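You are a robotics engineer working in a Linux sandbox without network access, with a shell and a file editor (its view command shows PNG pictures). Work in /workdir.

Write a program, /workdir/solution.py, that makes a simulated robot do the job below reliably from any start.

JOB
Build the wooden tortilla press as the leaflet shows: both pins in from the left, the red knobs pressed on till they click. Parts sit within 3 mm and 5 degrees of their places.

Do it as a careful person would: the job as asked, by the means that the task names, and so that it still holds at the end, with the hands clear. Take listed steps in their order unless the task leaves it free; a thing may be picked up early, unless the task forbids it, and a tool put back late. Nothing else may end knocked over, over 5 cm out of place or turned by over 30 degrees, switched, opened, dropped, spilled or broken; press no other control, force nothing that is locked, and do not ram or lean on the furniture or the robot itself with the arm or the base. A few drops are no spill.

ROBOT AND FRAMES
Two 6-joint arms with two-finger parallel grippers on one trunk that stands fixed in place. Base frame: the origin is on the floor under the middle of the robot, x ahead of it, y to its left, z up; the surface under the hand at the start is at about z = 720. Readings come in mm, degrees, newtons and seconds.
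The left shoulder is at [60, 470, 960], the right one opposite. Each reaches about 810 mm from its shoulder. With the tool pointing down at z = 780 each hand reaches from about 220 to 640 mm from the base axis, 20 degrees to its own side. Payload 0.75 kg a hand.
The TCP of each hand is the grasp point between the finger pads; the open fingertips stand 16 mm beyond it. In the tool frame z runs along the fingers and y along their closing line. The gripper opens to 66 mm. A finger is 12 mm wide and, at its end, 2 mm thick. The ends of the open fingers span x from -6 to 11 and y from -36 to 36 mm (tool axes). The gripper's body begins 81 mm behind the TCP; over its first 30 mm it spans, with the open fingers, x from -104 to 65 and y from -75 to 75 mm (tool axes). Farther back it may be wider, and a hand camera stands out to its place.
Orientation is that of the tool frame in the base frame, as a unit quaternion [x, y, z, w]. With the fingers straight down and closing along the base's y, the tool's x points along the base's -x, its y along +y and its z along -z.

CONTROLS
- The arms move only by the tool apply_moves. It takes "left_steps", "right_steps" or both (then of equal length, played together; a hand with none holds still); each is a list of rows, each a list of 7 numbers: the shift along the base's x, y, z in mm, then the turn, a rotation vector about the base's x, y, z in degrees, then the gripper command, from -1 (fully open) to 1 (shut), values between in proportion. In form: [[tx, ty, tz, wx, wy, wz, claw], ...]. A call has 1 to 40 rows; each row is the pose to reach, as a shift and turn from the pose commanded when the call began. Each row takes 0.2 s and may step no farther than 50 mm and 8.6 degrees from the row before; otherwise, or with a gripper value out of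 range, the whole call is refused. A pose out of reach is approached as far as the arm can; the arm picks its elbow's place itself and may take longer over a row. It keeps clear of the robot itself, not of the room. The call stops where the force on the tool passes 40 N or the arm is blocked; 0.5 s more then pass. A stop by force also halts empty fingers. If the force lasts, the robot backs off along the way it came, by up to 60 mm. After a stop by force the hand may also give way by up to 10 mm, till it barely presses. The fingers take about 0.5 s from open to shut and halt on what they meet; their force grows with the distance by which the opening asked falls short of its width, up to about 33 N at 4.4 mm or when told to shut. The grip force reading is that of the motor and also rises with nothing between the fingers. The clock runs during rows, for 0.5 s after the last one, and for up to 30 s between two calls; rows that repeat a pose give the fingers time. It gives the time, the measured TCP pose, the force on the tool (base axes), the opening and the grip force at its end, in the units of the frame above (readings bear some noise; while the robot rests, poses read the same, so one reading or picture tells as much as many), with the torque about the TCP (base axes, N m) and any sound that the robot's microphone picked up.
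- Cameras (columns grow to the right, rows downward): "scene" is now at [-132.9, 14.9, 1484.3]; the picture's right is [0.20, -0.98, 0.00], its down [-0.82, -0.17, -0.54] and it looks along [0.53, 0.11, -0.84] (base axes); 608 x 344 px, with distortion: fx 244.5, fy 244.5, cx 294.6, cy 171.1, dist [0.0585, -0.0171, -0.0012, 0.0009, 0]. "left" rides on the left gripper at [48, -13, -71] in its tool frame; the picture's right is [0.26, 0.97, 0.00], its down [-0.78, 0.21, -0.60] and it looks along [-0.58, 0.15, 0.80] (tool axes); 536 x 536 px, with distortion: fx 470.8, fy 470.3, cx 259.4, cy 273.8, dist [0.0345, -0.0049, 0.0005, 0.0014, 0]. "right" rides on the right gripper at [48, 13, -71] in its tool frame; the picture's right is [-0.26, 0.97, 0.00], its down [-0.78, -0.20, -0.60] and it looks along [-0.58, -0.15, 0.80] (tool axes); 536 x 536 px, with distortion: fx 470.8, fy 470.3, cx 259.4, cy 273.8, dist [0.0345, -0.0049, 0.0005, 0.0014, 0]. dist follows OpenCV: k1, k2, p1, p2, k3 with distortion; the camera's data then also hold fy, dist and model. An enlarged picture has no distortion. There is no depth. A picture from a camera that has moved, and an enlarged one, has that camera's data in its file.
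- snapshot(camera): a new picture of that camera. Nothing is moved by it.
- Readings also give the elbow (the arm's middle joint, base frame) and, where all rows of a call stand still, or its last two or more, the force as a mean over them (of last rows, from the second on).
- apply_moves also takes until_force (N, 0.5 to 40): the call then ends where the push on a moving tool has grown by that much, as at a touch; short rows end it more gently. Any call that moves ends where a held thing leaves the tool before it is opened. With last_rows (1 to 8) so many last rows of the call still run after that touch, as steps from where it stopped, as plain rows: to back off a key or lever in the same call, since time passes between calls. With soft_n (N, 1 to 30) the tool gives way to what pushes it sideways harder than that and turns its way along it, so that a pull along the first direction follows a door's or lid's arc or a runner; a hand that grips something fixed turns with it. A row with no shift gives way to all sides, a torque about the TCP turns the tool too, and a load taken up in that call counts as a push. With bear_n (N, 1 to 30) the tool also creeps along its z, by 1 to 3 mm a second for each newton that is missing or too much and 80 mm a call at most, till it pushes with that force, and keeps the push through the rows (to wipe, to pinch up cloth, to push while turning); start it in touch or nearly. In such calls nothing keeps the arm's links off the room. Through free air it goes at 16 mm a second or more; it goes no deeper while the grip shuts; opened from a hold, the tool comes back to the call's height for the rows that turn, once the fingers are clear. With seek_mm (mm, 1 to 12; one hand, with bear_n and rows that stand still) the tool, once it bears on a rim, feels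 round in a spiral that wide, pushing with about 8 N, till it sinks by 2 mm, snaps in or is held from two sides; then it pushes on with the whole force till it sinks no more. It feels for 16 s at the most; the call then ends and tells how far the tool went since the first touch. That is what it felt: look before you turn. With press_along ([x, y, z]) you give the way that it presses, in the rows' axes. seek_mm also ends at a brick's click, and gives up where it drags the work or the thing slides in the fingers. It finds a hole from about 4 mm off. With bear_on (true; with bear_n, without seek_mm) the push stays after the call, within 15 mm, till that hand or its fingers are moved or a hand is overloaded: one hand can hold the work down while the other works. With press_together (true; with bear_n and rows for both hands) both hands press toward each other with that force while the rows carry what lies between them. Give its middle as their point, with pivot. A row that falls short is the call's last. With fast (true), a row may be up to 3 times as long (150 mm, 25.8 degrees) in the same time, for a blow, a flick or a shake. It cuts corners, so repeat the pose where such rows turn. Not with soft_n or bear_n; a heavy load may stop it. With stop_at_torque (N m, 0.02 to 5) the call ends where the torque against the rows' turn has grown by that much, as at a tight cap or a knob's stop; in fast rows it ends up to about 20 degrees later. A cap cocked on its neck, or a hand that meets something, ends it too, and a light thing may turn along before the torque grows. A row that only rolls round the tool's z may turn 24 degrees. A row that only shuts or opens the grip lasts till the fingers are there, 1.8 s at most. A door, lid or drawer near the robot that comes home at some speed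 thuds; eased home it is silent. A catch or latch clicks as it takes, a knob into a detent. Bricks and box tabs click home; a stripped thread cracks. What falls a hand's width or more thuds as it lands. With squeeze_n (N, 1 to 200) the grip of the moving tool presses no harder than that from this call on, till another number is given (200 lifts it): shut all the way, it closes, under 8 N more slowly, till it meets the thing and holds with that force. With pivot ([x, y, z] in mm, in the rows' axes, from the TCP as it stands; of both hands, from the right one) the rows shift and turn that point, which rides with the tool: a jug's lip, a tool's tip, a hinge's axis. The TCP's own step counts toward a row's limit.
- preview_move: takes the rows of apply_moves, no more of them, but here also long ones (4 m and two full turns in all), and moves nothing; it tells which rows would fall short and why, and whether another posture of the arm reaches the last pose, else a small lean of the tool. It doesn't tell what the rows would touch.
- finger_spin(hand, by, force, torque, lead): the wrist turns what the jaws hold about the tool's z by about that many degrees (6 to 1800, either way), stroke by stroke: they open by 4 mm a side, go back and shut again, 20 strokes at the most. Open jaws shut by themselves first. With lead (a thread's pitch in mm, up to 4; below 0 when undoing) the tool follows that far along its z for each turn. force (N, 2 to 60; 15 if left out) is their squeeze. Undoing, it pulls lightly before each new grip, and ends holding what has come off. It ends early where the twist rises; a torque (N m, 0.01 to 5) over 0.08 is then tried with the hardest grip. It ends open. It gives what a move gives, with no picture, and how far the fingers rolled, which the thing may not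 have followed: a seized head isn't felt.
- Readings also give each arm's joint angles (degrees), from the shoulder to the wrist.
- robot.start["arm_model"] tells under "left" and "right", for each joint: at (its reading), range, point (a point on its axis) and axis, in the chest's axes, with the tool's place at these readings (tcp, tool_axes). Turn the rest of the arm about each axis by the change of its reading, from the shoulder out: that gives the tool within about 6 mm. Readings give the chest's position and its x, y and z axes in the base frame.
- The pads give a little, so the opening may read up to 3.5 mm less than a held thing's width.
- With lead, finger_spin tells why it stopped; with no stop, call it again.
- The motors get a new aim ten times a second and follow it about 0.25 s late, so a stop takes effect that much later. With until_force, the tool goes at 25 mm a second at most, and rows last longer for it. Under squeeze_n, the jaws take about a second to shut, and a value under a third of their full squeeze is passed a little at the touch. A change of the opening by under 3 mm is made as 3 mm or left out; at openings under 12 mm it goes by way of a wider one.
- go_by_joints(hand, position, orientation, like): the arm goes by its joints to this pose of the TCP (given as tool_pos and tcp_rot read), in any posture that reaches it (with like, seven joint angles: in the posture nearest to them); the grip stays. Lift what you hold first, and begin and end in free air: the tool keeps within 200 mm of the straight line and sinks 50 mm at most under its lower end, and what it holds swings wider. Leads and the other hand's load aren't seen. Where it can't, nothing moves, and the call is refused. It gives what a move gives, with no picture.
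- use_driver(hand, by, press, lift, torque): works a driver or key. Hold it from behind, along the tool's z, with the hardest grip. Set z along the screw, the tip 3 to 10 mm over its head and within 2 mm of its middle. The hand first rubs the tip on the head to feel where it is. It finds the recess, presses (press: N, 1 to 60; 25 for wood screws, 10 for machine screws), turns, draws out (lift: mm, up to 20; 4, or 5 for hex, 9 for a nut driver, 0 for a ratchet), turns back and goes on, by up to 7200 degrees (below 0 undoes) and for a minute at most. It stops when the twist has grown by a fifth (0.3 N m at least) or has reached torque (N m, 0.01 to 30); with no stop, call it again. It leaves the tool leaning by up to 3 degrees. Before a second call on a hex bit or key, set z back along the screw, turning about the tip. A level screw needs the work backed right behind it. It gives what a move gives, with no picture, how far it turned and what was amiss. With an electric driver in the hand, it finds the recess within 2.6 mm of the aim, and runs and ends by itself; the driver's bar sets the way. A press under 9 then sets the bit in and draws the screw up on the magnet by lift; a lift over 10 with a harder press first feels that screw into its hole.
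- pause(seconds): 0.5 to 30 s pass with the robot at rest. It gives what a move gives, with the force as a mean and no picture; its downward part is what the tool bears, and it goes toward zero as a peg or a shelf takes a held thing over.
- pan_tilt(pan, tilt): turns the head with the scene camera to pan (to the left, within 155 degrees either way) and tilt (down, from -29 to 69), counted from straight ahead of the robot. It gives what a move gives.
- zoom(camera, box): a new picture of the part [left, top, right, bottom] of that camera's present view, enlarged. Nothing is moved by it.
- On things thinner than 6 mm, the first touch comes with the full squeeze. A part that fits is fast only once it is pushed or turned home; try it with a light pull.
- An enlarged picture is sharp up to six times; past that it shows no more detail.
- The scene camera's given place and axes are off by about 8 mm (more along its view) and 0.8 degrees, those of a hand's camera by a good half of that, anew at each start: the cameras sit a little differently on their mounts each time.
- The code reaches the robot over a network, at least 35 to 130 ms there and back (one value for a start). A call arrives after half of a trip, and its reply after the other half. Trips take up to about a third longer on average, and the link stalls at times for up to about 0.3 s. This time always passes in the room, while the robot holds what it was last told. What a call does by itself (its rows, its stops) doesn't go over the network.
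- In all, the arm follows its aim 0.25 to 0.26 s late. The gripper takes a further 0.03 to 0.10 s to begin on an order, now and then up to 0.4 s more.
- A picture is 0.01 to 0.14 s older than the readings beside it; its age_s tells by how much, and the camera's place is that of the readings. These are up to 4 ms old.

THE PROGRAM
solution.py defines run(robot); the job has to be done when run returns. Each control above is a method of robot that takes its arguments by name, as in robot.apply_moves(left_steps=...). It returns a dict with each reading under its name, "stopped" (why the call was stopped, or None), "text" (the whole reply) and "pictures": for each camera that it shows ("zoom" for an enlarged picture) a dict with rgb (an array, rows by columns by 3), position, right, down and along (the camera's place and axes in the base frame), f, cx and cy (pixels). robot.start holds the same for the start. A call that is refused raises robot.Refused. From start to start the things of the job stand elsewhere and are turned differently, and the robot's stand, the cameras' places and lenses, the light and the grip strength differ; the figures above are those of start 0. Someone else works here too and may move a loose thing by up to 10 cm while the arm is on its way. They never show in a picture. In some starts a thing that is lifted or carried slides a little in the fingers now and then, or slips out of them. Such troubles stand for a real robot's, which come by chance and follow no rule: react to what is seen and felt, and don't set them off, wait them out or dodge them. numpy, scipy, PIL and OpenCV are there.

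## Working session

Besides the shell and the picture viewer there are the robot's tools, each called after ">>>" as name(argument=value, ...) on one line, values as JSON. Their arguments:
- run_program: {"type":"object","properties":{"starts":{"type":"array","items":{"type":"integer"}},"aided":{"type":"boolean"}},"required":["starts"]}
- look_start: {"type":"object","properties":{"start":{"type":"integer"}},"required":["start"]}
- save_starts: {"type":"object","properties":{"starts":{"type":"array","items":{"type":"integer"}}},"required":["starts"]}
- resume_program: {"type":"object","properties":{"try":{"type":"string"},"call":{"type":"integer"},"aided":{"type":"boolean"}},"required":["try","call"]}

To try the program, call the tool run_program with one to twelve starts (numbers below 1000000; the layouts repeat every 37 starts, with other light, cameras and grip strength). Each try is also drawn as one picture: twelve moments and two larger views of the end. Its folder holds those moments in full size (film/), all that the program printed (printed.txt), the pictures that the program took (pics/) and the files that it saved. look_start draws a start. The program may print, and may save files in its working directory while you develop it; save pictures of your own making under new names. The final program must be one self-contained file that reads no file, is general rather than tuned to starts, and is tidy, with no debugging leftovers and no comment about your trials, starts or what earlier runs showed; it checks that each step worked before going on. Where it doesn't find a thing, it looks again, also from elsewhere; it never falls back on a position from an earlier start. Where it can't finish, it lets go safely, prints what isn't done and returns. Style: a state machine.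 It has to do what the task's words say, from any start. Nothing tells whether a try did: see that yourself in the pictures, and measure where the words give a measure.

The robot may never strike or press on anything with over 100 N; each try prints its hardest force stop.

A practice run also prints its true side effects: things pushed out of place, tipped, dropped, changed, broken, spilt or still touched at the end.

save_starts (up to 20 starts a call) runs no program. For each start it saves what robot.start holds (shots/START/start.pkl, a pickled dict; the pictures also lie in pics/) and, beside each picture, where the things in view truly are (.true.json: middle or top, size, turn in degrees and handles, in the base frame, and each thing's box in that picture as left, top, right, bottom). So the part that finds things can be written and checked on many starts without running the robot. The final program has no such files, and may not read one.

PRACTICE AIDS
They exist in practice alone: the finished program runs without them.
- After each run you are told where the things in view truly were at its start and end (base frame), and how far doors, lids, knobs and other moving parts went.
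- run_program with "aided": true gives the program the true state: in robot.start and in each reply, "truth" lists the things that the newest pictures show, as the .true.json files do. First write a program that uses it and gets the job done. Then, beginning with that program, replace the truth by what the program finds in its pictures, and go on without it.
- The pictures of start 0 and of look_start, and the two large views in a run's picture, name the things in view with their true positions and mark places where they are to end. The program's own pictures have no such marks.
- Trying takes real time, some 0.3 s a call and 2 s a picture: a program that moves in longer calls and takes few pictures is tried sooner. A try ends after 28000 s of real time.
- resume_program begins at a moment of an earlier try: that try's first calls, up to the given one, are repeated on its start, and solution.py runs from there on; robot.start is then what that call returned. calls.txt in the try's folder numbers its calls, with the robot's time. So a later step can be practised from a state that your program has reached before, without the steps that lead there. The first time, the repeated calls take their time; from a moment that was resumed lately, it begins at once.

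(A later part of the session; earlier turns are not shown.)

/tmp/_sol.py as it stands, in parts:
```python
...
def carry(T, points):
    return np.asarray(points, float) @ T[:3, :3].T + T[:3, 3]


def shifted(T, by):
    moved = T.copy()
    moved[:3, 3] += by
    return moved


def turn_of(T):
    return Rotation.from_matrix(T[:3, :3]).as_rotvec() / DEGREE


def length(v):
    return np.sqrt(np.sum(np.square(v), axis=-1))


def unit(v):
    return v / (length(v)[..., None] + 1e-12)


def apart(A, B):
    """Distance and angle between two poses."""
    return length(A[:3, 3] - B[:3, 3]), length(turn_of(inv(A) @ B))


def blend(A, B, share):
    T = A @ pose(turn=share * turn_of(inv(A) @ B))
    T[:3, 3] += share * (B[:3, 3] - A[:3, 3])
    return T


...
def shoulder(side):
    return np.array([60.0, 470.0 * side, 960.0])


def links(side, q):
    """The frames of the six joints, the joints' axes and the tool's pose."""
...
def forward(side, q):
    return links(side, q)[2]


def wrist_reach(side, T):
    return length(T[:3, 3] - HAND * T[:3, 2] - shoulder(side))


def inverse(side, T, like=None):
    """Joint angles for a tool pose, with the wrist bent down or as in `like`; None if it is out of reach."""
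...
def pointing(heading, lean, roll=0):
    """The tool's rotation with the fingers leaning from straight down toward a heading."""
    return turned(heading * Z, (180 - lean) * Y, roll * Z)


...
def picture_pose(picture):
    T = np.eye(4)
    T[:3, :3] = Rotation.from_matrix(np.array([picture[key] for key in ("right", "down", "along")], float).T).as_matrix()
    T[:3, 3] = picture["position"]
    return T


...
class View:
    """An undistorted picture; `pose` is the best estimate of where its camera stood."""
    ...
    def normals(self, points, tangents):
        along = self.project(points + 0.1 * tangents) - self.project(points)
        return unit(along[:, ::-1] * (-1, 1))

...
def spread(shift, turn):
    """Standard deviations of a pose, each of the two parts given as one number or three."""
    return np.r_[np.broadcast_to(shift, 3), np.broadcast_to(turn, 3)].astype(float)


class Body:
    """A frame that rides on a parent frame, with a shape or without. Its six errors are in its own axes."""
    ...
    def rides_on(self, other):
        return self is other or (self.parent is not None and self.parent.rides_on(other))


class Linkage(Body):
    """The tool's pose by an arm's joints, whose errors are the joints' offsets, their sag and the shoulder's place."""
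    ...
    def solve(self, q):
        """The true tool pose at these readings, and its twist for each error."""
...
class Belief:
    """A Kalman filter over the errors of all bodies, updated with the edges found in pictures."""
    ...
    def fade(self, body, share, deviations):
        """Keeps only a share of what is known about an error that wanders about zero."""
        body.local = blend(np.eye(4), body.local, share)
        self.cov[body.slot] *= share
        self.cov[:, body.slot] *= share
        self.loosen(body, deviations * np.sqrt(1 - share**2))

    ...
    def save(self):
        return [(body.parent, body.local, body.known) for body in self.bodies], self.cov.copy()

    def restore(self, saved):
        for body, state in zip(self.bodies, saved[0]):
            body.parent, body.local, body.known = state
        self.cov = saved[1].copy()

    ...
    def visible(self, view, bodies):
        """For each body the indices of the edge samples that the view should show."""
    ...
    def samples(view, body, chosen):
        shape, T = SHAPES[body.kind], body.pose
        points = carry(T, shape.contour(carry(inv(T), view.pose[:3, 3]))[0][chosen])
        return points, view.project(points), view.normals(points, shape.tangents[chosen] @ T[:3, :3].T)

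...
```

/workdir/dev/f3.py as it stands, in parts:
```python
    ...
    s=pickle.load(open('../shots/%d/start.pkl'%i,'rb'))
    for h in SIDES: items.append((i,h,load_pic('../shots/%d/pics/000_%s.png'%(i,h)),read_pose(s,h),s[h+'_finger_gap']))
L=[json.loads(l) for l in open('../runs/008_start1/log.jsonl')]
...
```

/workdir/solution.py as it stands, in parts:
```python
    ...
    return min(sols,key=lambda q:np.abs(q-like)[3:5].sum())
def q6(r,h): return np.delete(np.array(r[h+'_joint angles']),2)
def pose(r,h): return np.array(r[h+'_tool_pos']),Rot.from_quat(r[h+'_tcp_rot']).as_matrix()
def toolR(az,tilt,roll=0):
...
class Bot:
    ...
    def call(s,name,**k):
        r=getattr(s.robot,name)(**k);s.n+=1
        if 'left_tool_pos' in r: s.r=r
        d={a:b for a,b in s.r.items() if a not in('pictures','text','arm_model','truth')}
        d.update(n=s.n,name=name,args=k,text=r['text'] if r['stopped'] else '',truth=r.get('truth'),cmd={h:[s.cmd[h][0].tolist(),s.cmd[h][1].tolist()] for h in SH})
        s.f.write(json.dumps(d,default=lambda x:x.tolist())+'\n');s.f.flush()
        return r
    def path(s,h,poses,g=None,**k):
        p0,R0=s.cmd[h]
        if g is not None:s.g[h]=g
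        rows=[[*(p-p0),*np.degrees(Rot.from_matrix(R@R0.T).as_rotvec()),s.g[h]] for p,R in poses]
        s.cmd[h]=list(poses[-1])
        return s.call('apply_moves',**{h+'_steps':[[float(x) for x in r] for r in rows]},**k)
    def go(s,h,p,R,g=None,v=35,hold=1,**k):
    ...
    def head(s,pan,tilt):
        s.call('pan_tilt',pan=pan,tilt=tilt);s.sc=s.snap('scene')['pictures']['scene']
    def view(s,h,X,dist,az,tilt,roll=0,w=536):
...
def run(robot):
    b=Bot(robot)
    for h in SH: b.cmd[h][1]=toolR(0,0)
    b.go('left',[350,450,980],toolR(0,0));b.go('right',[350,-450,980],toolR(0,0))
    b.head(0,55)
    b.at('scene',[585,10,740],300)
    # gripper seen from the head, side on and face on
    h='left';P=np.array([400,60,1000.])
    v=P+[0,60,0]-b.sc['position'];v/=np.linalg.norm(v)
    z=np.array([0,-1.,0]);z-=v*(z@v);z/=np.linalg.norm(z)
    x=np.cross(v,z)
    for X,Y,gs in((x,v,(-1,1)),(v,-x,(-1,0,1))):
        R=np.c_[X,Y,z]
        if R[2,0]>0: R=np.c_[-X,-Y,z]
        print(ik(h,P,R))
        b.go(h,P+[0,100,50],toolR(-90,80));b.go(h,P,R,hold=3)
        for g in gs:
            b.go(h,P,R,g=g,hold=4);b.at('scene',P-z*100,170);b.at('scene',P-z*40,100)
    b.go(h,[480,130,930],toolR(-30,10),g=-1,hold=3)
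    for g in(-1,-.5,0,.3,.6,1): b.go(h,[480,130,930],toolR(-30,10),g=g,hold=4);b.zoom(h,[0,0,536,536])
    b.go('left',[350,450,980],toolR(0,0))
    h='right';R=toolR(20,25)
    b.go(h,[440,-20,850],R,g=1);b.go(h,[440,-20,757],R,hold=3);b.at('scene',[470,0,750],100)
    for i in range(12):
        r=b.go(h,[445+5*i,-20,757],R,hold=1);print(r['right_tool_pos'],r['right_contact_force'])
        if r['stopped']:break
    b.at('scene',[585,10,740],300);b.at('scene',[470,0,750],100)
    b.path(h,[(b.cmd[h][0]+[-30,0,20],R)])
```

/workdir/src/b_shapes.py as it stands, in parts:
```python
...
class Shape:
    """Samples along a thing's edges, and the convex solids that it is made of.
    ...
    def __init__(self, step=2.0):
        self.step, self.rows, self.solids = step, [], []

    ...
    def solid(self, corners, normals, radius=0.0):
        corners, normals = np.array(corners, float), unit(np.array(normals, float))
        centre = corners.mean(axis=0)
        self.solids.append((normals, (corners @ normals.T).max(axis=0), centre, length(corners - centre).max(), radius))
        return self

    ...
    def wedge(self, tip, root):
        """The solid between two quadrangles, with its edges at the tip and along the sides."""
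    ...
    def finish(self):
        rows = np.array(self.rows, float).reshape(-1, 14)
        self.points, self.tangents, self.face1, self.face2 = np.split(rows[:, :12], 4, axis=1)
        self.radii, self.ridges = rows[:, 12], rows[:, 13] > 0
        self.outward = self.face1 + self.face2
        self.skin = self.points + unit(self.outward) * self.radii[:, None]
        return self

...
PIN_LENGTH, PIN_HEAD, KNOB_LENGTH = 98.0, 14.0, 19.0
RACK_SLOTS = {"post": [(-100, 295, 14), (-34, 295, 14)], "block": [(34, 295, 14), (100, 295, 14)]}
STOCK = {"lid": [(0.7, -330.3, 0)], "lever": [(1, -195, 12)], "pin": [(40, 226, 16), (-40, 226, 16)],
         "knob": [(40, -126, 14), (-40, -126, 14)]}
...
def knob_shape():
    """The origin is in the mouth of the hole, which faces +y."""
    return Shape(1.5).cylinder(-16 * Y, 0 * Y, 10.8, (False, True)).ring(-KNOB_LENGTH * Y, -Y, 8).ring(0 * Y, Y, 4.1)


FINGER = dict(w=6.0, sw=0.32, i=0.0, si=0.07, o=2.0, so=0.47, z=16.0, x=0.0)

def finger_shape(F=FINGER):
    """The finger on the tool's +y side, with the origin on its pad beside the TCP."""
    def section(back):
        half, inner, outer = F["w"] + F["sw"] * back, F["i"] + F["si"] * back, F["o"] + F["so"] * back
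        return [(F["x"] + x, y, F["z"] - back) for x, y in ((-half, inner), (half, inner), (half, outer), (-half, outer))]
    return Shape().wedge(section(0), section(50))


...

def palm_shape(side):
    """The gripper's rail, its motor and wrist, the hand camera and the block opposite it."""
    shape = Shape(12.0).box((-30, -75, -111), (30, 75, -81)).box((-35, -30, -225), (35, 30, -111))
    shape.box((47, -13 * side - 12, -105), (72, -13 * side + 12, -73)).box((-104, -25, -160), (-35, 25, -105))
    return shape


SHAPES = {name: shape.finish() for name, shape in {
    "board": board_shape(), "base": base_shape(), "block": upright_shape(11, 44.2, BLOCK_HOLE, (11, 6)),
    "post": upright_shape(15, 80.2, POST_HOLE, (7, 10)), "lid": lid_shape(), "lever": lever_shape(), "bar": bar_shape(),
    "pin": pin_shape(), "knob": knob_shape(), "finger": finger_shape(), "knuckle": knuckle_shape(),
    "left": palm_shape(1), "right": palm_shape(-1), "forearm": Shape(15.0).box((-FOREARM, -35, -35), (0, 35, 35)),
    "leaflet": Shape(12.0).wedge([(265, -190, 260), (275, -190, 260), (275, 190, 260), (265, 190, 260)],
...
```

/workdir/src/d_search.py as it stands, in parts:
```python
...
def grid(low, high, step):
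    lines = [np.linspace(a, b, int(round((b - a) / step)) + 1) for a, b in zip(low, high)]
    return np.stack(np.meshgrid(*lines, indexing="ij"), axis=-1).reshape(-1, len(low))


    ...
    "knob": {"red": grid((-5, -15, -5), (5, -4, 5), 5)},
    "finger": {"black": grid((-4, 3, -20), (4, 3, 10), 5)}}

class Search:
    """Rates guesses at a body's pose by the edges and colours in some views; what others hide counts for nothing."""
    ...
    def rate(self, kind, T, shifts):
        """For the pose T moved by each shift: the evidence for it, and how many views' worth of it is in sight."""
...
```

View /workdir/m.png

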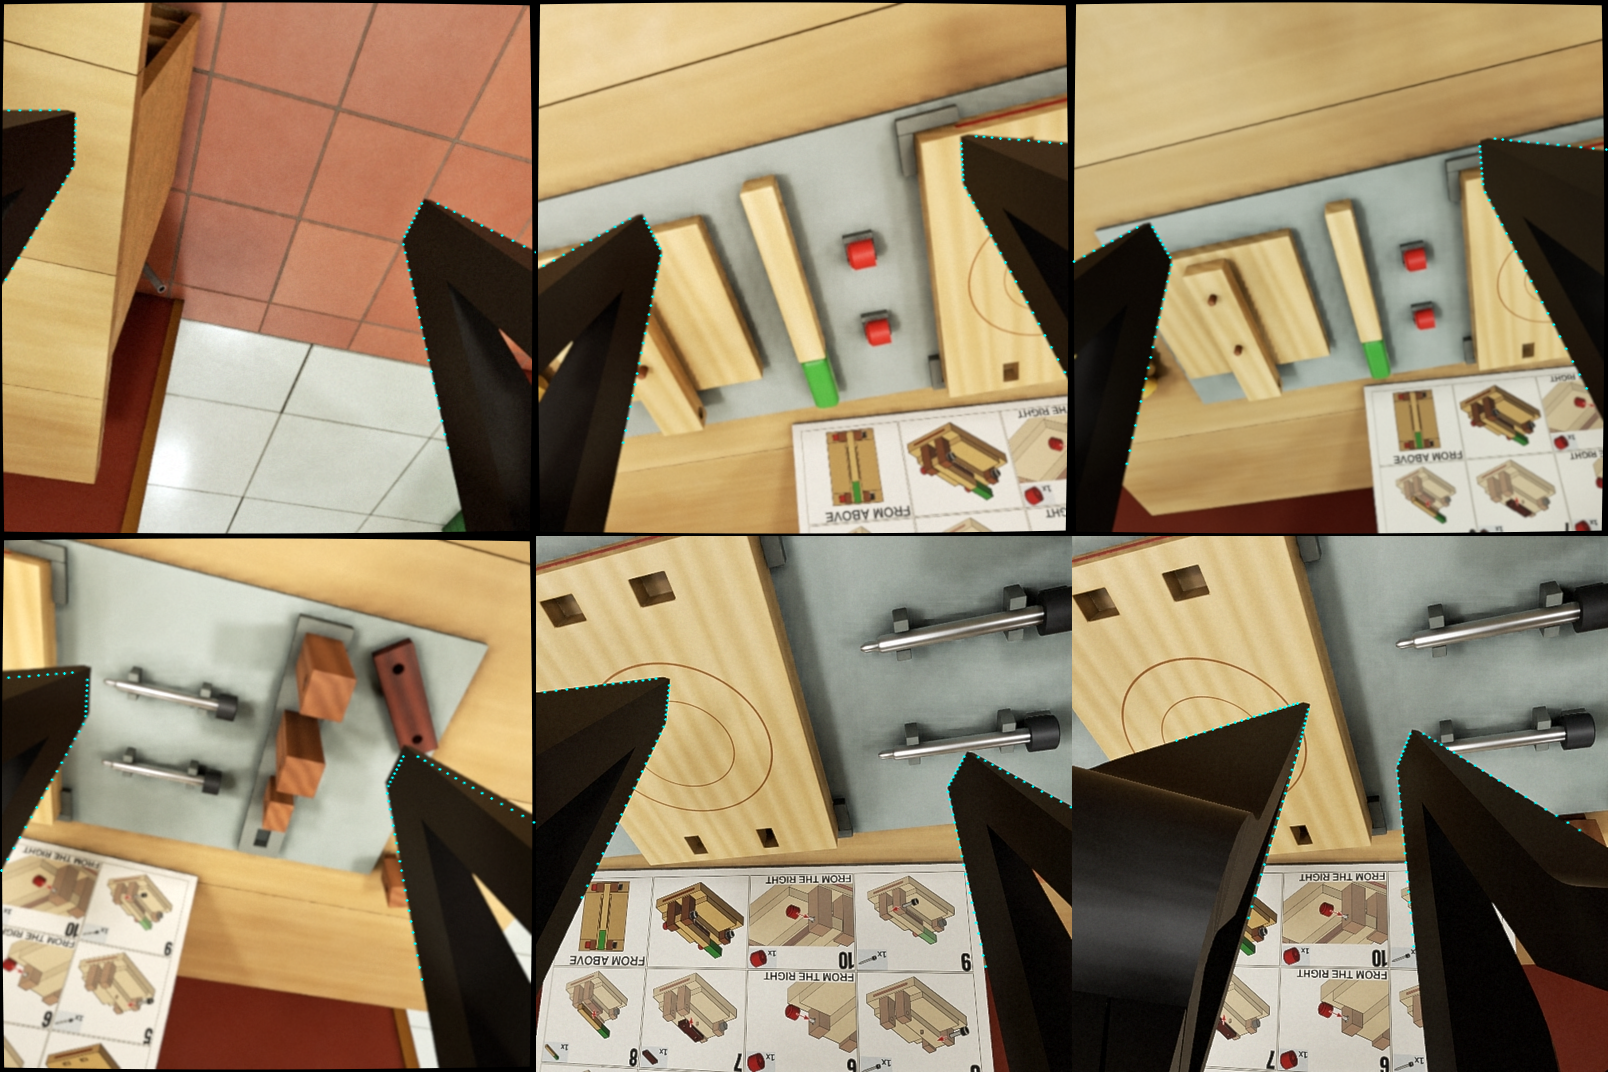

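```bash
cd /workdir/src && python3 - <<'E'
s=open('b_shapes.py').read()
a=s.index("FINGER = dict(");b=s.index("def palm_shape")
s=s[:a]+'''def finger_section(back):
    """The corners of the finger on the tool's +y side, this far back from its tip, with the jaws shut."""
    low, high, inner, outer = -2.1 - 0.348 * back, 7.7 + 0.215 * back, 0.09 * back, 2.2 + 0.4 * back
    return [(x, y, FINGERTIP[2] - back) for x, y in ((low, inner), (high, inner), (high, outer), (low, outer))]


def knuckle_shape():
    shape = Shape(8.0).wedge(finger_section(50), [(-34, 6, -62), (30, 6, -62), (30, 33, -62), (-34, 33, -62)])
    return shape.box((-34, 6, -81), (30, 33, -62))


'''+s[b:]
s=s.replace('"finger": finger_shape(), "knuckle": knuckle_shape(),','\n    "finger": Shape().wedge(finger_section(0), finger_section(50)), "knuckle": knuckle_shape(),').replace('"knob": knob_shape(), \n','"knob": knob_shape(),\n')
s=s.replace('RACK_SLOTS =','FINGERTIP, WIDE_OPEN = np.array([2.8, 0.0, 16.0]), 66.0\nRACK_SLOTS =')
s=s.replace('''        self.step, self.rows, self.solids = step, [], []''','''        self.step, self.rows, self.solids, self.corners = step, [], [], []''')
s=s.replace('''        centre = corners.mean(axis=0)
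''','''        centre = corners.mean(axis=0)
        self.corners += list(corners)
''')
s=s.replace('''        self.skin = self.points + unit(self.outward) * self.radii[:, None]
''','''        self.skin = np.vstack([(self.points + unit(self.outward) * self.radii[:, None])[::2], self.corners])
''')
open('b_shapes.py','w').write(s)
s=open('d_search.py').read()
s=s.replace('grid((-4, 3, -20), (4, 3, 10), 5)','grid((-1, 3, -20), (7, 3, 10), 5)')
open('d_search.py','w').write(s)
E
cat > e_robot.py <<'E'

# ------------------------------------------------------------------------------------------------ clearance

class Cluster:
    """Several posed shapes as one set of points and solids, for measuring clearances."""

    def __init__(self, pieces):
        solids = [(normals @ T[:3, :3].T, bounds, T[:3, 3]) for kind, T in pieces for normals, bounds, *_ in SHAPES[kind].solids]
        self.points = np.vstack([carry(T, SHAPES[kind].skin) for kind, T in pieces]).astype(np.float32)
        most = max(len(bounds) for _, bounds, _ in solids)
        planes = np.array([np.resize(np.c_[normals, -bounds - normals @ at], (most, 4)) for normals, bounds, at in solids], np.float32)
        self.normals, self.offsets = planes[..., :3].transpose(1, 0, 2), planes[..., 3].T[..., None]
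        self.low, self.high = self.points.min(axis=0) - 30, self.points.max(axis=0) + 30

    def distance(self, points):
        points = points[np.all((points > self.low) & (points < self.high), axis=1)].astype(np.float32)
        if not len(points):
            return 30.0
        middle, size = points.mean(axis=0), length(np.ptp(points, axis=0))
        near = (self.normals @ middle + self.offsets[..., 0]).max(axis=0) < size + 30
        if not near.any():
            return 30.0
        return min(30.0, float((self.normals[:, near] @ points.T + self.offsets[:, near]).max(axis=0).min()))

    def clearance(self, other, T):
        """The gap, up to 30 mm, to another cluster that stands at the pose T."""
        return min(self.distance(carry(T, other.points)), other.distance(carry(inv(T), self.points)))


# ------------------------------------------------------------------------------------------------ the robot

class Trouble(Exception):
    """A step has gone wrong in a way that a fresh look and another attempt may mend."""


WANDER = spread(0.8, 0.3)
PARK = {name: shifted(pointing(0, 0), (330, 470 * side, 990)) for name, side in SIDES.items()}


def reported_pose(reply, name):
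    T = pose(reply[name + "_tool_pos"])
    T[:3, :3] = Rotation.from_quat(reply[name + "_tcp_rot"]).as_matrix()
    return T


def jaw_poses(gap):
    return [pose(gap / 2 * Y), np.diag([1.0, -1, 1, 1]) @ pose(gap / 2 * Y)]


class Arm:
    """One arm: where it truly is, and the commands that bring its soft, sticky joints to given angles."""

    def __init__(self, name, belief, start):
        self.name, self.side, self.belief = name, SIDES[name], belief
        self.linkage = belief.add(Linkage(self.side), Linkage.SPREAD)
        self.tool = belief.add(Body(name, self.linkage), WANDER)
        mount = inv(reported_pose(start, name)) @ picture_pose(start["pictures"][name])
        self.camera = belief.add(Body(None, self.tool, mount), spread(3.5, 0.35))
        self.fingers = [belief.add(Body("finger", self.tool)) for _ in range(2)]
        self.knuckles = [belief.add(Body("knuckle", finger)) for finger in self.fingers]
        self.forearm = belief.add(Body("forearm", self.tool))
        self.linkage.q = np.delete(start[name + "_joint angles"], 2)
        self.aim, self.opening, self.held = reported_pose(start, name), WIDE_OPEN, None
        # By how much the command must lead each joint to move it down (first row) or up (second row).
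        self.lead = np.array([[-0.2, -1.7, -0.9, -0.2, -0.2, -0.1], [0.2, 0.65, 0.4, 0.2, 0.2, 0.1]])
        self.sense = np.zeros(6, int)
        self.read(start)

    @property
    def q(self):
        return self.linkage.q

    @property
    def pose(self):
        return self.tool.pose

    def read(self, reply):
        """Takes in new readings. The part of the error that the joints do not explain changes as the hand travels."""
        angles = np.delete(reply[self.name + "_joint angles"], 2)
        fine = inverse(self.side, reported_pose(reply, self.name), angles)
        before, self.linkage.q = self.pose, angles if fine is None or np.abs(fine - angles).max() > 0.4 else fine
        distance, angle = apart(before, self.pose)
        if distance + angle > 0.3:
            self.belief.fade(self.tool, np.exp(-(distance + 3 * angle + 8) / 500), WANDER)
        self.gap, self.force = reply[self.name + "_finger_gap"], np.array(reply[self.name + "_contact_force"])
        for finger, T in zip(self.fingers, jaw_poses(self.gap)):
            finger.local = T
        frames, _, tool = links(self.side, self.q)
        self.forearm.local = inv(tool) @ frames[3]

    def pose_at(self, q):
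        return self.linkage.solve(q)[0] @ self.tool.local

    def joints_for(self, T, like=None, rounds=3):
        """The readings at which the tool truly has the pose T, or None."""
        error = inv(forward(self.side, self.q)) @ self.pose
        for turn in range(rounds):
            q = inverse(self.side, T @ inv(error), like)
            if q is None:
                return None
            if turn < rounds - 1:
                error = inv(forward(self.side, q)) @ self.pose_at(q)
        return q if np.all((q > JOINT_LOW + 2) & (q < JOINT_HIGH - 2)) else None

    def hand(self, gap, load=()):
        """The gripper in the tool's axes, with its load as pairs of kind and pose."""
        return Cluster([(self.name, np.eye(4)), *((kind, T) for kind in ("finger", "knuckle") for T in jaw_poses(gap)), *load])

    def line(self, *poses, step=12.0):
        """Joint angles, one set a row, along straight lines through the poses."""
        path, here = [self.q], self.pose
        for T in poses:
            distance, angle = apart(here, T)
            count = int(max(distance / step, angle * 4 / step)) + 1
            for k in range(1, count + 1):
                path.append(self.joints_for(blend(here, T, k / count), path[-1]))
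                if path[-1] is None:
                    raise Trouble(f"the {self.name} arm cannot reach along its line")
            here = T
        return path[1:]

    def swing(self, start, goal, step=32.0):
        """Joint angles, one set a row, of an even swing that starts and ends gently."""
        probes = [forward(self.side, start + share * (goal - start)) for share in np.linspace(0, 1, 7)]
        pace = max(max(distance / step, angle * 5 / step) for distance, angle in map(apart, probes, probes[1:]))
        count = int(7.5 * pace) + 1
        shares = np.arange(1, count + 1) / count
        return [start + (share - np.sin(2 * np.pi * share) / (9 * np.pi)) * (goal - start) for share in shares]

    def commands(self, path, push=0.0):
        """The commanded poses for a path: each joint leads by its friction, and the slack is taken up first."""
        commands, last = [], self.q
        for q in path:
            change = q - last
            self.sense = np.where(np.abs(change) > 0.02, np.sign(change), self.sense).astype(int)
            lead = self.lead.mean(axis=0) + self.sense * (self.lead[1] - self.lead[0]) / 2
            if not commands:
                commands.append(last + lead - self.sense * 0.1 * (self.lead[1] - self.lead[0]))
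            commands.append(q + lead + push)
            last = q
        self.command = commands[-1]
        return [forward(self.side, np.clip(q, JOINT_LOW, np.minimum(JOINT_HIGH, 180))) for q in commands]

    def learn(self):
        """After a move in free air, each joint has stopped where the lead just fails to move it."""
        for joint in np.flatnonzero(self.sense):
            row = int(self.sense[joint] > 0)
            self.lead[row, joint] = np.clip(self.command[joint] - self.q[joint], -4, 4)
            shortfall = max(0.0, 0.05 - (self.lead[1, joint] - self.lead[0, joint]))
            self.lead[1 - row, joint] -= self.sense[joint] * shortfall

    def rows(self, poses):
        claw = float(np.clip(1 - 2 * self.opening / WIDE_OPEN, -1, 1))
        rows = [[*map(float, T[:3, 3] - self.aim[:3, 3]), *map(float, turn_of(T @ inv(self.aim))), claw] for T in poses]
        self.aim = poses[-1]
        return rows


class Rig:
    """The robot with its belief about the room: moving, looking, and keeping the two in step."""

    def __init__(self, robot):
        self.robot, self.belief = robot, Belief()
        self.room = Body()
        self.eye = self.belief.add(Body(None, self.room), spread(8, 0.6))
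        self.arms = [Arm(name, self.belief, robot.start) for name in SIDES]
        self.left, self.right = self.arms
        self.lenses = {name: {key: picture[key] for key in ("f", "cx", "cy", "dist")} | {"size": picture["rgb"].shape[1::-1]}
                       for name, picture in robot.start["pictures"].items()}
        self.heard = ""

    def call(self, name, **arguments):
        reply = getattr(self.robot, name)(**arguments)
        if "left_tool_pos" in reply:
            for arm in self.arms:
                arm.read(reply)
        self.heard += reply["text"]
        return reply

    def anchor(self, arm):
        """Makes the commanded pose a known one: the present reading."""
        arm.aim, arm.sense = forward(arm.side, arm.q), np.zeros(6, int)
        self.call("go_by_joints", hand=arm.name, position=arm.aim[:3, 3].tolist(), like=np.insert(arm.q, 2, 0).tolist(),
                  orientation=Rotation.from_matrix(arm.aim[:3, :3]).as_quat().tolist())

    def send(self, plans, **options):
        """Plays commanded poses, a list for each arm, in rows that keep to the limits. False if the call was stopped."""
        count = max(map(len, plans.values()))
        rows, last = {arm: [] for arm in plans}, {arm: arm.aim for arm in plans}
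        for k in range(count):
            goal = {arm: poses[min(k, len(poses) - 1)] for arm, poses in plans.items()}
            parts = 1 + int(max(max(distance / 48, angle / 8.3) for distance, angle in (apart(last[arm], goal[arm]) for arm in plans)))
            for arm in plans:
                rows[arm] += [blend(last[arm], goal[arm], (part + 1) / parts) for part in range(parts)]
            last = goal
        for first in range(0, max(map(len, rows.values())), 40):
            reply = self.call("apply_moves", **{arm.name + "_steps": arm.rows(rows[arm][first:first + 40]) for arm in plans}, **options)
            if reply["stopped"]:
                for arm in plans:
                    self.anchor(arm)
                return False
        return True

    def move(self, paths, free=True):
        """Moves arms along their paths of joint angles; `free` says that they touch nothing at the end."""
        done = self.send({arm: (poses := arm.commands(path)) + poses[-1:] for arm, path in paths.items()})
        if done and free:
            for arm in paths:
                arm.learn()
        return done

    def grip(self, arm, opening, **options):
        """Opens or shuts the jaws, with the command midway in the joints' slack, where they hold still."""
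        arm.opening, arm.sense = opening, np.zeros(6, int)
        self.send({arm: [forward(arm.side, arm.q + arm.lead.mean(axis=0))] * 4}, **options)

    def settle(self, arm, T, tolerance=0.7, rounds=4):
        """Brings the tool to the pose T, to within the tolerance in mm, and gives the error that is left."""
        for _ in range(rounds):
            distance, angle = apart(arm.pose, T)
            if distance < tolerance and angle < 0.6 * tolerance:
                break
            if not self.move({arm: arm.line(T)}):
                raise Trouble(f"the {arm.name} hand met something")
        return apart(arm.pose, T)[0]

    def clutter(self, arm, without=()):
        return Cluster([(body.kind, body.pose) for body in self.belief.solids(without) if not body.rides_on(arm.tool)])

    def route(self, arm, goal):
        """A path to the joint angles `goal` that stays clear of everything, over higher ground if need be."""
        hand = arm.hand(max(arm.gap, arm.opening), [(arm.held.kind, arm.held.local)] if arm.held else [])
        clutter, ends, best = self.clutter(arm), (arm.q, goal), (-np.inf, None)
        poses = [arm.pose_at(q) for q in ends]
        room = [clutter.clearance(hand, T) for T in poses]
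        for lifts in ((0, 0), (40, 0), (0, 40), (40, 40), (90, 40), (40, 90), (90, 90), (160, 160), (240, 240)):
            stops = [ends[0], *(self.raised(arm, q, T, lift) for q, T, lift in zip(ends, poses, lifts) if lift), ends[1]]
            path = [q for a, b in zip(stops, stops[1:]) for q in arm.swing(a, b)]
            spare = np.inf
            for a, b in zip([arm.q] + path, path):
                for T in (arm.pose_at((a + b) / 2), arm.pose_at(b)):
                    need = min(25, *(gap + 0.15 * apart(T, end)[0] - 1 for gap, end in zip(room, poses)))
                    spare = min(spare, clutter.clearance(hand, T) - need)
                if spare < min(best[0], 0):
                    break
            if spare >= 0:
                return path
            best = max(best, (spare, path), key=lambda option: option[0])
        if best[0] < -15:
            raise Trouble(f"the {arm.name} hand has no clear way")
        return best[1]

    @staticmethod
    def raised(arm, q, T, lift):
        """The joint angles for a pose higher up, drawn toward the shoulder as far as the reach demands."""
        inward = unit((shoulder(arm.side) - T[:3, 3]) * (1, 1, 0))
        for back in range(0, 200, 10):
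            above = shifted(T, lift * Z + back * inward)
            if wrist_reach(arm.side, above) < 590 and (joints := arm.joints_for(above, q, 2)) is not None:
                return joints
        return q

    def travel(self, goals):
        """Takes arms to tool poses by clear routes."""
        paths = {}
        for arm, T in goals.items():
            goal = arm.joints_for(T)
            if goal is None:
                raise Trouble(f"a pose is out of the {arm.name} arm's reach")
            paths[arm] = self.route(arm, goal)
        if not self.move(paths):
            raise Trouble("a hand met something on its way")

    def turn_head(self, pan, tilt):
        self.call("pan_tilt", pan=pan, tilt=tilt)
        picture = self.call("zoom", camera="scene", box=[0, 0, *self.lenses["scene"]["size"]])["pictures"]["zoom"]
        self.belief.put(self.eye, self.room, picture_pose(picture), spread(8, 0.6))

    def shoot(self, arm=None, at=None, width=np.inf):
        """A view of an arm's camera, or of the head's, enlarged till it is about `width` mm high round a point."""
        name, camera = (arm.name, arm.camera) if arm else ("scene", self.eye)
        lens = self.lenses[name]
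        size = np.array(lens["size"], float)
        box, middle = size, size / 2
        if at is not None:
            local = carry(inv(camera.pose), at)
            box = size * np.clip(width * lens["f"] / local[2] / size[1], 1 / 6, 1)
            slope = local[:2] / local[2]
            middle = slope * (1 + lens["dist"][0] * slope @ slope) * lens["f"] + (lens["cx"], lens["cy"])
            middle = np.clip(middle, box / 2, size - box / 2)
        reply = self.call("zoom", camera=name, box=np.r_[middle - box / 2, middle + box / 2].round(1).tolist())
        view = View(reply["pictures"]["zoom"], camera)
        view.pose = camera.pose
        return view

    def look(self, views, bodies):
        """Updates the belief with the views, and gives the share of its edges that each body showed.

        Bodies that are not where they should be are left out of the update; those out of sight are not listed.
        """
        saved, shares = self.belief.save(), {}
        bodies = [body for body in bodies if body.known]
        for _ in range(3):
            found = self.belief.fit(views, bodies) if bodies else {}
            for body in bodies:
                counts = np.array([result for (_, other), result in found.items() if other is body]).reshape(-1, 2)
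                if counts[:, 0].sum() >= 15:
                    shares[body] = float(np.average(counts[:, 1], weights=counts[:, 0]))
            missing = [body for body in bodies if shares.get(body, 1) < 0.25]
            if not missing:
                break
            bodies = [body for body in bodies if body not in missing]
            self.belief.restore(saved)
        return shares

    def fit_camera_mount(self, arm, view):
        """Finds how the camera sits on the hand, from the open fingers in its view."""
        search, shifts = Search(self.belief, [view], self.belief.bodies, 1.5), grid((-13.5,) * 3, (13.5,) * 3, 1.5)
        merit = sum(search.rate("finger", finger.pose, shifts)[0] for finger in arm.fingers) - (length(shifts) / 40) ** 2
        saved = self.belief.save()
        arm.camera.local = shifted(arm.camera.local, -shifts[merit.argmax()] @ arm.pose[:3, :3])
        found = self.belief.fit([view], arm.fingers, rough=False)
        if len(found) == 2 and min(share for _, share in found.values()) > 0.5:
            return True
        self.belief.restore(saved)
        return False

    def viewpoint(self, arm, at, distance, rotation):
        """The tool pose with this rotation from which the camera has the point in the clear part of its view."""
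        return shifted(rotation, at - carry(rotation @ arm.camera.local, unit(np.array([0, -0.15, 1])) * distance))

E
cat > z_dev.py <<'E'

# ---- development harness (not part of the final program)
import json as _json, pickle as _pickle, sys as _sys, types as _types, time as _time, os as _os
np.set_printoptions(precision=1, suppress=True, linewidth=170)
_DEV = dict(n=0, looks=0, log=None, t=0.0, job=None, truth=None, cpu=_time.process_time())

def _say(*a):
    if _DEV.get('out') is None: _DEV['out'] = open('dev.txt', 'w')
    print('%4d %5.0f' % (_DEV['n'], _DEV['t']), *a, file=_DEV['out'], flush=True)

def _register():
    m = _types.ModuleType('sol'); m.__dict__.update(globals()); _sys.modules['sol'] = m
    for k, v in list(globals().items()):
        if isinstance(v, type) and v.__module__ in (globals().get('__name__'), 'builtins') and k[0].isupper(): v.__module__ = 'sol'

Rig.__getstate__ = lambda s: {k: v for k, v in s.__dict__.items() if k != 'robot'}
View.__getstate__ = lambda s: {k: v for k, v in s.__dict__.items() if k not in ('maps', 'tone', 'rgb')} | {'png': cv2.imencode('.png', s.rgb)[1]}
def _setview(s, d):
    s.__dict__.update(d); s.rgb = cv2.imdecode(d['png'], 1); s.maps = {}
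    s.tone = cv2.GaussianBlur(np.sqrt(s.rgb.astype(np.float32) / 255 + 0.02), (0, 0), 0.7)
View.__setstate__ = _setview
def _dump(name, what):
    _os.makedirs('st', exist_ok=True)
    with open('st/%s.pkl' % name, 'wb') as f: _pickle.dump(what, f)

_call = Rig.call
def _logged_call(s, name, **k):
    before = {a.name: a.q.tolist() for a in s.arms}
    r = _call(s, name, **k)
    _DEV['n'] += 1; _DEV['t'] = r.get('t', _DEV['t'])
    if r.get('truth'): _DEV['truth'] = r['truth']
    if _DEV['log'] is None: _DEV['log'] = open('log.jsonl', 'w')
    d = {a: b for a, b in r.items() if a not in ('pictures', 'text', 'arm_model', 'truth')}
    d.update(n=_DEV['n'], name=name, args=k if name != 'apply_moves' else {a: (len(b) if a.endswith('steps') else b) for a, b in k.items()}, before=before,
             arms={a.name: dict(q=a.q, cmd=getattr(a, 'command', None), sense=a.sense, lead=a.lead, aim=a.aim, true=a.pose, held=a.held.kind if a.held else None) for a in s.arms})
    _DEV['log'].write(_json.dumps(d, default=lambda x: x.tolist()) + '\n'); _DEV['log'].flush()
    if r['stopped']: _say('STOP', r['stopped'][:150])
    for line in r['text'].split('\n'):
        if any(w in line.lower() for w in ('sound', 'heard', 'click', 'thud')): _say('SOUND', line[:150])
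    return r
Rig.call = _logged_call

def _overlay(b, v, bodies):
    im = v.rgb.copy()
    for body, ch in b.visible(v, bodies).items():
        for u in b.samples(v, body, ch)[1]:
            cv2.circle(im, (int(round(u[0] * 16)), int(round(u[1] * 16))), 11, (0, 255, 255) if body.kind in ('finger', 'knob', 'bar', 'block', 'post') else (0, 0, 255), -1, cv2.LINE_AA, 4)
    return im

def _montage(name, ims):
    _os.makedirs('ov', exist_ok=True)
    h = max(i.shape[0] for i in ims)
    cv2.imwrite('ov/%s.jpg' % name, np.hstack([np.pad(i, ((0, h - i.shape[0]), (0, 0), (0, 0))) for i in ims])[:, :, ::-1], [cv2.IMWRITE_JPEG_QUALITY, 92])

_look = Rig.look
def _logged_look(s, views, bodies, *a, **k):
    _DEV['looks'] += 1; tag = '%04d_%03d' % (_DEV['n'], _DEV['looks'])
    _dump('look' + tag, (_DEV['job'], views, bodies, a, k, _DEV['truth']))
    before = {arm: arm.pose for arm in s.arms}; t = _time.process_time()
    r = _look(s, views, bodies, *a, **k)
    _say('look', tag, ' '.join('%s %.2f' % (b.kind, x) for b, x in r.items()), '|', ' '.join('%s %.1f/%.1f' % (arm.name[0], *apart(T, arm.pose)) for arm, T in before.items()), 'cpu %.1f' % (_time.process_time() - t))
    _montage(tag, [_overlay(s.belief, v, [b for b in bodies if b.known]) for v in views])
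    return r
Rig.look = _logged_look
E
cat > ../dev/build.sh <<'E'
#!/bin/bash
# build.sh extra.py : sections + harness + an experiment
cd /workdir; cat src/[a-y]_*.py src/z_dev.py "$@" > solution.py; python3 -m py_compile solution.py && wc -l solution.py
E
chmod +x ../dev/build.sh
cat > ../dev/x1.py <<'E'

class Job:
    def __init__(self, robot):
        self.rig = rig = Rig(robot); b = rig.belief
        self.board = b.add(Body("board", rig.room, pose((560, -15, 729))), spread((45, 45, 3), (0.2, 0.2, 2)))
        self.base = b.add(Body("base", self.board, pose(28 * Z)), spread((0.8, 0.8, 0.1), (0.05, 0.05, 0.4)))
        self.leaflet = b.add(Body("leaflet", self.board))
        self.parts = [b.add(Body(kind, self.board, pose(at)), spread((0.7, 0.7, 0.2), 0.4)) for kind, places in STOCK.items() for at in places]

def run(robot):
    _register()
    job = _DEV['job'] = Job(robot); rig = job.rig
    for arm in rig.arms: rig.anchor(arm)
    rig.move({arm: arm.swing(arm.q, inverse(arm.side, PARK[arm.name])) for arm in rig.arms})
    rig.turn_head(0, 52)
    fixed = [job.board, job.base] + [p for p in job.parts if p.kind != 'pin']
    v = rig.shoot(None, job.board.at, 650)
    rig.look([v], fixed)
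    O = lambda *p: carry(job.board.pose, p)
    views = [rig.shoot(None, O(20, y, 20), 330) for y in (330, -230)]
    rig.look(views, fixed)
    _say('board', job.board.at)
    plan = [((O(-10, 100, 10), 330, pointing(-25, 8)), (O(-10, -130, 10), 330, pointing(25, 8))),
            ((O(-40, 300, 20), 340, pointing(-15, 0)), (O(0, -300, 20), 330, pointing(10, 0, 40))),
            ((O(90, 300, 20), 320, pointing(-30, 30, 150)), (O(0, -190, 20), 300, pointing(40, 30, -150))),
            ((O(40, 440, 10), 330, pointing(0, 25, 140)), (O(-60, -60, 20), 240, pointing(60, 20, -40)))]
    ok = {arm: False for arm in rig.arms}
    for step in plan:
        goals = {arm: rig.viewpoint(arm, *s) for arm, s in zip(rig.arms, step)}
        for arm, T in list(goals.items()):
            if arm.joints_for(T) is None: _say('no reach', arm.name, T[:3, 3], wrist_reach(arm.side, T)); del goals[arm]
        rig.travel(goals)
        for arm, T in goals.items():
            _say(arm.name, 'err', np.array(apart(arm.pose, T)), T[:3, 3], arm.q)
            v = rig.shoot(arm)
            if not ok[arm]: ok[arm] = rig.fit_camera_mount(arm, v); _say('mount', ok[arm], arm.camera.local[:3, 3])
            rig.look([v], fixed + arm.fingers * ok[arm])
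            views.append(v)
    _dump('survey', (job, views, _DEV['truth']))
    if robot.start['left_tool_pos'][0] == 392.4:
        rng = np.random.default_rng(0)
        for arm, c in ((rig.left, (445, 40, 860)), (rig.right, (300, -60, 860))):
            if arm is rig.right: rig.travel({rig.left: PARK['left']})
            T = shifted(pointing(-20 * arm.side, 22), c); rig.travel({arm: T})
            for k in range(14):
                T2 = shifted(T, rng.normal(size=3) * (1.5 if k % 2 else 6)) @ pose(turn=rng.normal(size=3) * .7); T = T2; e = []
                for i in range(3):
                    rig.move({arm: arm.line(T)}); e.append('%.2f/%.2f' % apart(arm.pose, T))
                _say('servo', *e, arm.lead.round(2).tolist())
    print(open('dev.txt').read()[-300:])
E
../dev/build.sh dev/x1.py
```

```text
1209 solution.py
```

>>> run_program(starts=[1], aided=true)

```text
start 1: the program crashed; ended at 19 s after 14 calls; force stops 0; side effects: none; picture: runs/009_start1/film.png
truly, at the start (base frame, mm): hinge block middle [732.0, 252.0, 749.0], turned -5.0 degrees; hinge block middle [619.0, 305.0, 758.0], turned -90.0 degrees; lever post middle [551.0, 305.0, 776.0], turned -90.0 degrees; lever post middle [492.0, 264.0, 776.0], turned 70.0 degrees; press lid middle [586.0, -320.0, 753.0], turned -90.0 degrees; pressure bar middle [614.0, 436.0, 736.0], turned -104.0 degrees; press lever middle [586.0, -185.0, 741.0], turned -90.0 degrees; steel pin middle [625.0, 194.0, 745.0], turned -2.0 degrees; steel pin middle [545.0, 194.0, 745.0], turned -2.0 degrees; red knob middle [625.0, -125.0, 743.0], turned -94.0 degrees; red knob middle [545.0, -125.0, 743.0], turned -93.0 degrees; press base middle [585.0, 10.0, 743.0], turned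 -90.0 degrees; tortilla press board middle [585.0, 10.0, 733.0], turned -90.0 degrees
truly, at the end (base frame, mm): hinge block middle [732.0, 252.0, 749.0], turned -5.0 degrees; hinge block middle [619.0, 305.0, 758.0], turned -90.0 degrees; lever post middle [551.0, 305.0, 776.0], turned -90.0 degrees; lever post middle [492.0, 264.0, 776.0], turned 70.0 degrees; press lid middle [586.0, -320.0, 753.0], turned -90.0 degrees; pressure bar middle [614.0, 436.0, 736.0], turned -104.0 degrees; press lever middle [586.0, -185.0, 741.0], turned -90.0 degrees; steel pin middle [625.0, 194.0, 745.0], turned -2.0 degrees; steel pin middle [545.0, 194.0, 745.0], turned -2.0 degrees; red knob middle [625.0, -125.0, 743.0], turned -94.0 degrees; red knob middle [545.0, -125.0, 743.0], turned -93.0 degrees; press base middle [585.0, 10.0, 743.0], turned -90.0 degrees; tortilla press board middle [585.0, 10.0, 733.0], turned -90.0 degrees; yellow t-shirt middle [585.0, -532.0, 758.0], its own corners (two of the hem, then the upper outer ends) [[587.0, -605.0, 721.0], [577.0, -544.0, 721.0], [671.0, -477.0, 721.0], [505.0, -586.0, 721.0]], the middle of its top edge [587.0, -452.0, 732.0], 18% lying open; tortilla press leaflet middle [855.0, -12.0, 853.0], turned -95.0 degrees
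Traceback (most recent call last):
  File "solution.py", line 1191, in run
    rig.travel(goals)
    ~~~~~~~~~~^^^^^^^
  File "solution.py", line 1035, in travel
    if not self.move(paths):
           ~~~~~~~~~^^^^^^^
  File "solution.py", line 970, in move
    done = self.send({arm: (poses := arm.commands(path)) + poses[-1:] for arm, path in paths.items()})
  File "solution.py", line 952, in send
    count = max(map(len, plans.values()))
ValueError: max() iterable argument is empty
```

```bash
cd /workdir/runs/009_start1; cat dev.txt; ls ov; python3 -c "
import cv2,glob,numpy as np
f=sorted(glob.glob('ov/*'));ims=[cv2.imread(x) for x in f];w=max(i.shape[1] for i in ims)
cv2.imwrite('/workdir/m.png',np.vstack([np.pad(i,((0,0),(0,w-i.shape[1]),(0,0))) for i in ims[:4]]))"; wc -l /workdir/src/*
```

```text
   6     7 look 0006_001 board 0.93 base 1.00 lid 0.96 lever 0.86 knob 0.87 knob 0.92 | l 0.0/0.0 r 0.0/0.0 cpu 0.6
   8     7 look 0008_002 board 0.91 base 1.00 lid 0.95 lever 0.93 knob 0.74 knob 0.69 | l 0.0/0.0 r 0.0/0.0 cpu 0.3
   8     7 board [574.3   3.  729.2]
   9    12 left err [7.8 0.9] [433.3 134.1 943.2] [43.1 26.3 77.  -2.8 70.  19. ]
  10    12 mount True [ 49.5 -17.3 -76.3]
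  10    12 look 0010_003 board 0.54 base 0.52 lever 0.13 knob 0.19 finger 0.97 finger 0.98 | l 10.8/3.9 r 0.0/0.0 cpu 1.3
  10    12 right err [6.7 0.8] [ 432.9 -157.8  942.3] [41.  23.  82.3 -2.5 67.9 16.8]
  11    12 mount True [ 45.7  14.9 -66.3]
  11    12 look 0011_004 board 0.21 base 0.22 lid 0.54 lever 0.82 knob 0.17 knob 0.35 finger 0.97 finger 0.98 | l 1.8/0.2 r 5.8/1.9 cpu 1.2
  12    19 left err [4.1 0.6] [425.9 308.6 971.7] [23.4 10.2 95.  -2.2 75.  12.2]
  13    19 look 0013_005 board 0.75 finger 0.97 finger 0.98 | l 6.0/0.6 r 5.2/0.5 cpu 0.1
  13    19 right err [6.  0.4] [ 492.7 -222.9  973.2] [29.8 29.6 63.7 -0.5 85.2 60.8]
  14    19 look 0014_006 board 0.55 lid 0.65 lever 0.60 knob 0.39 finger 1.00 finger 0.96 | l 3.7/0.3 r 8.6/0.2 cpu 0.1
  14    19 no reach left [665.8 379.5 963.8] 550.0941404416096
  14    19 no reach right [ 586.2 -259.7  955.7] 502.054643038683
0006_001.jpg
0008_002.jpg
0010_003.jpg
0011_004.jpg
0013_005.jpg
0014_006.jpg
  139 /workdir/src/a_geometry.py
  219 /workdir/src/b_shapes.py
  328 /workdir/src/c_vision.py
   78 /workdir/src/d_search.py
  331 /workdir/src/e_robot.py
   64 /workdir/src/z_dev.py
 1159 total
```

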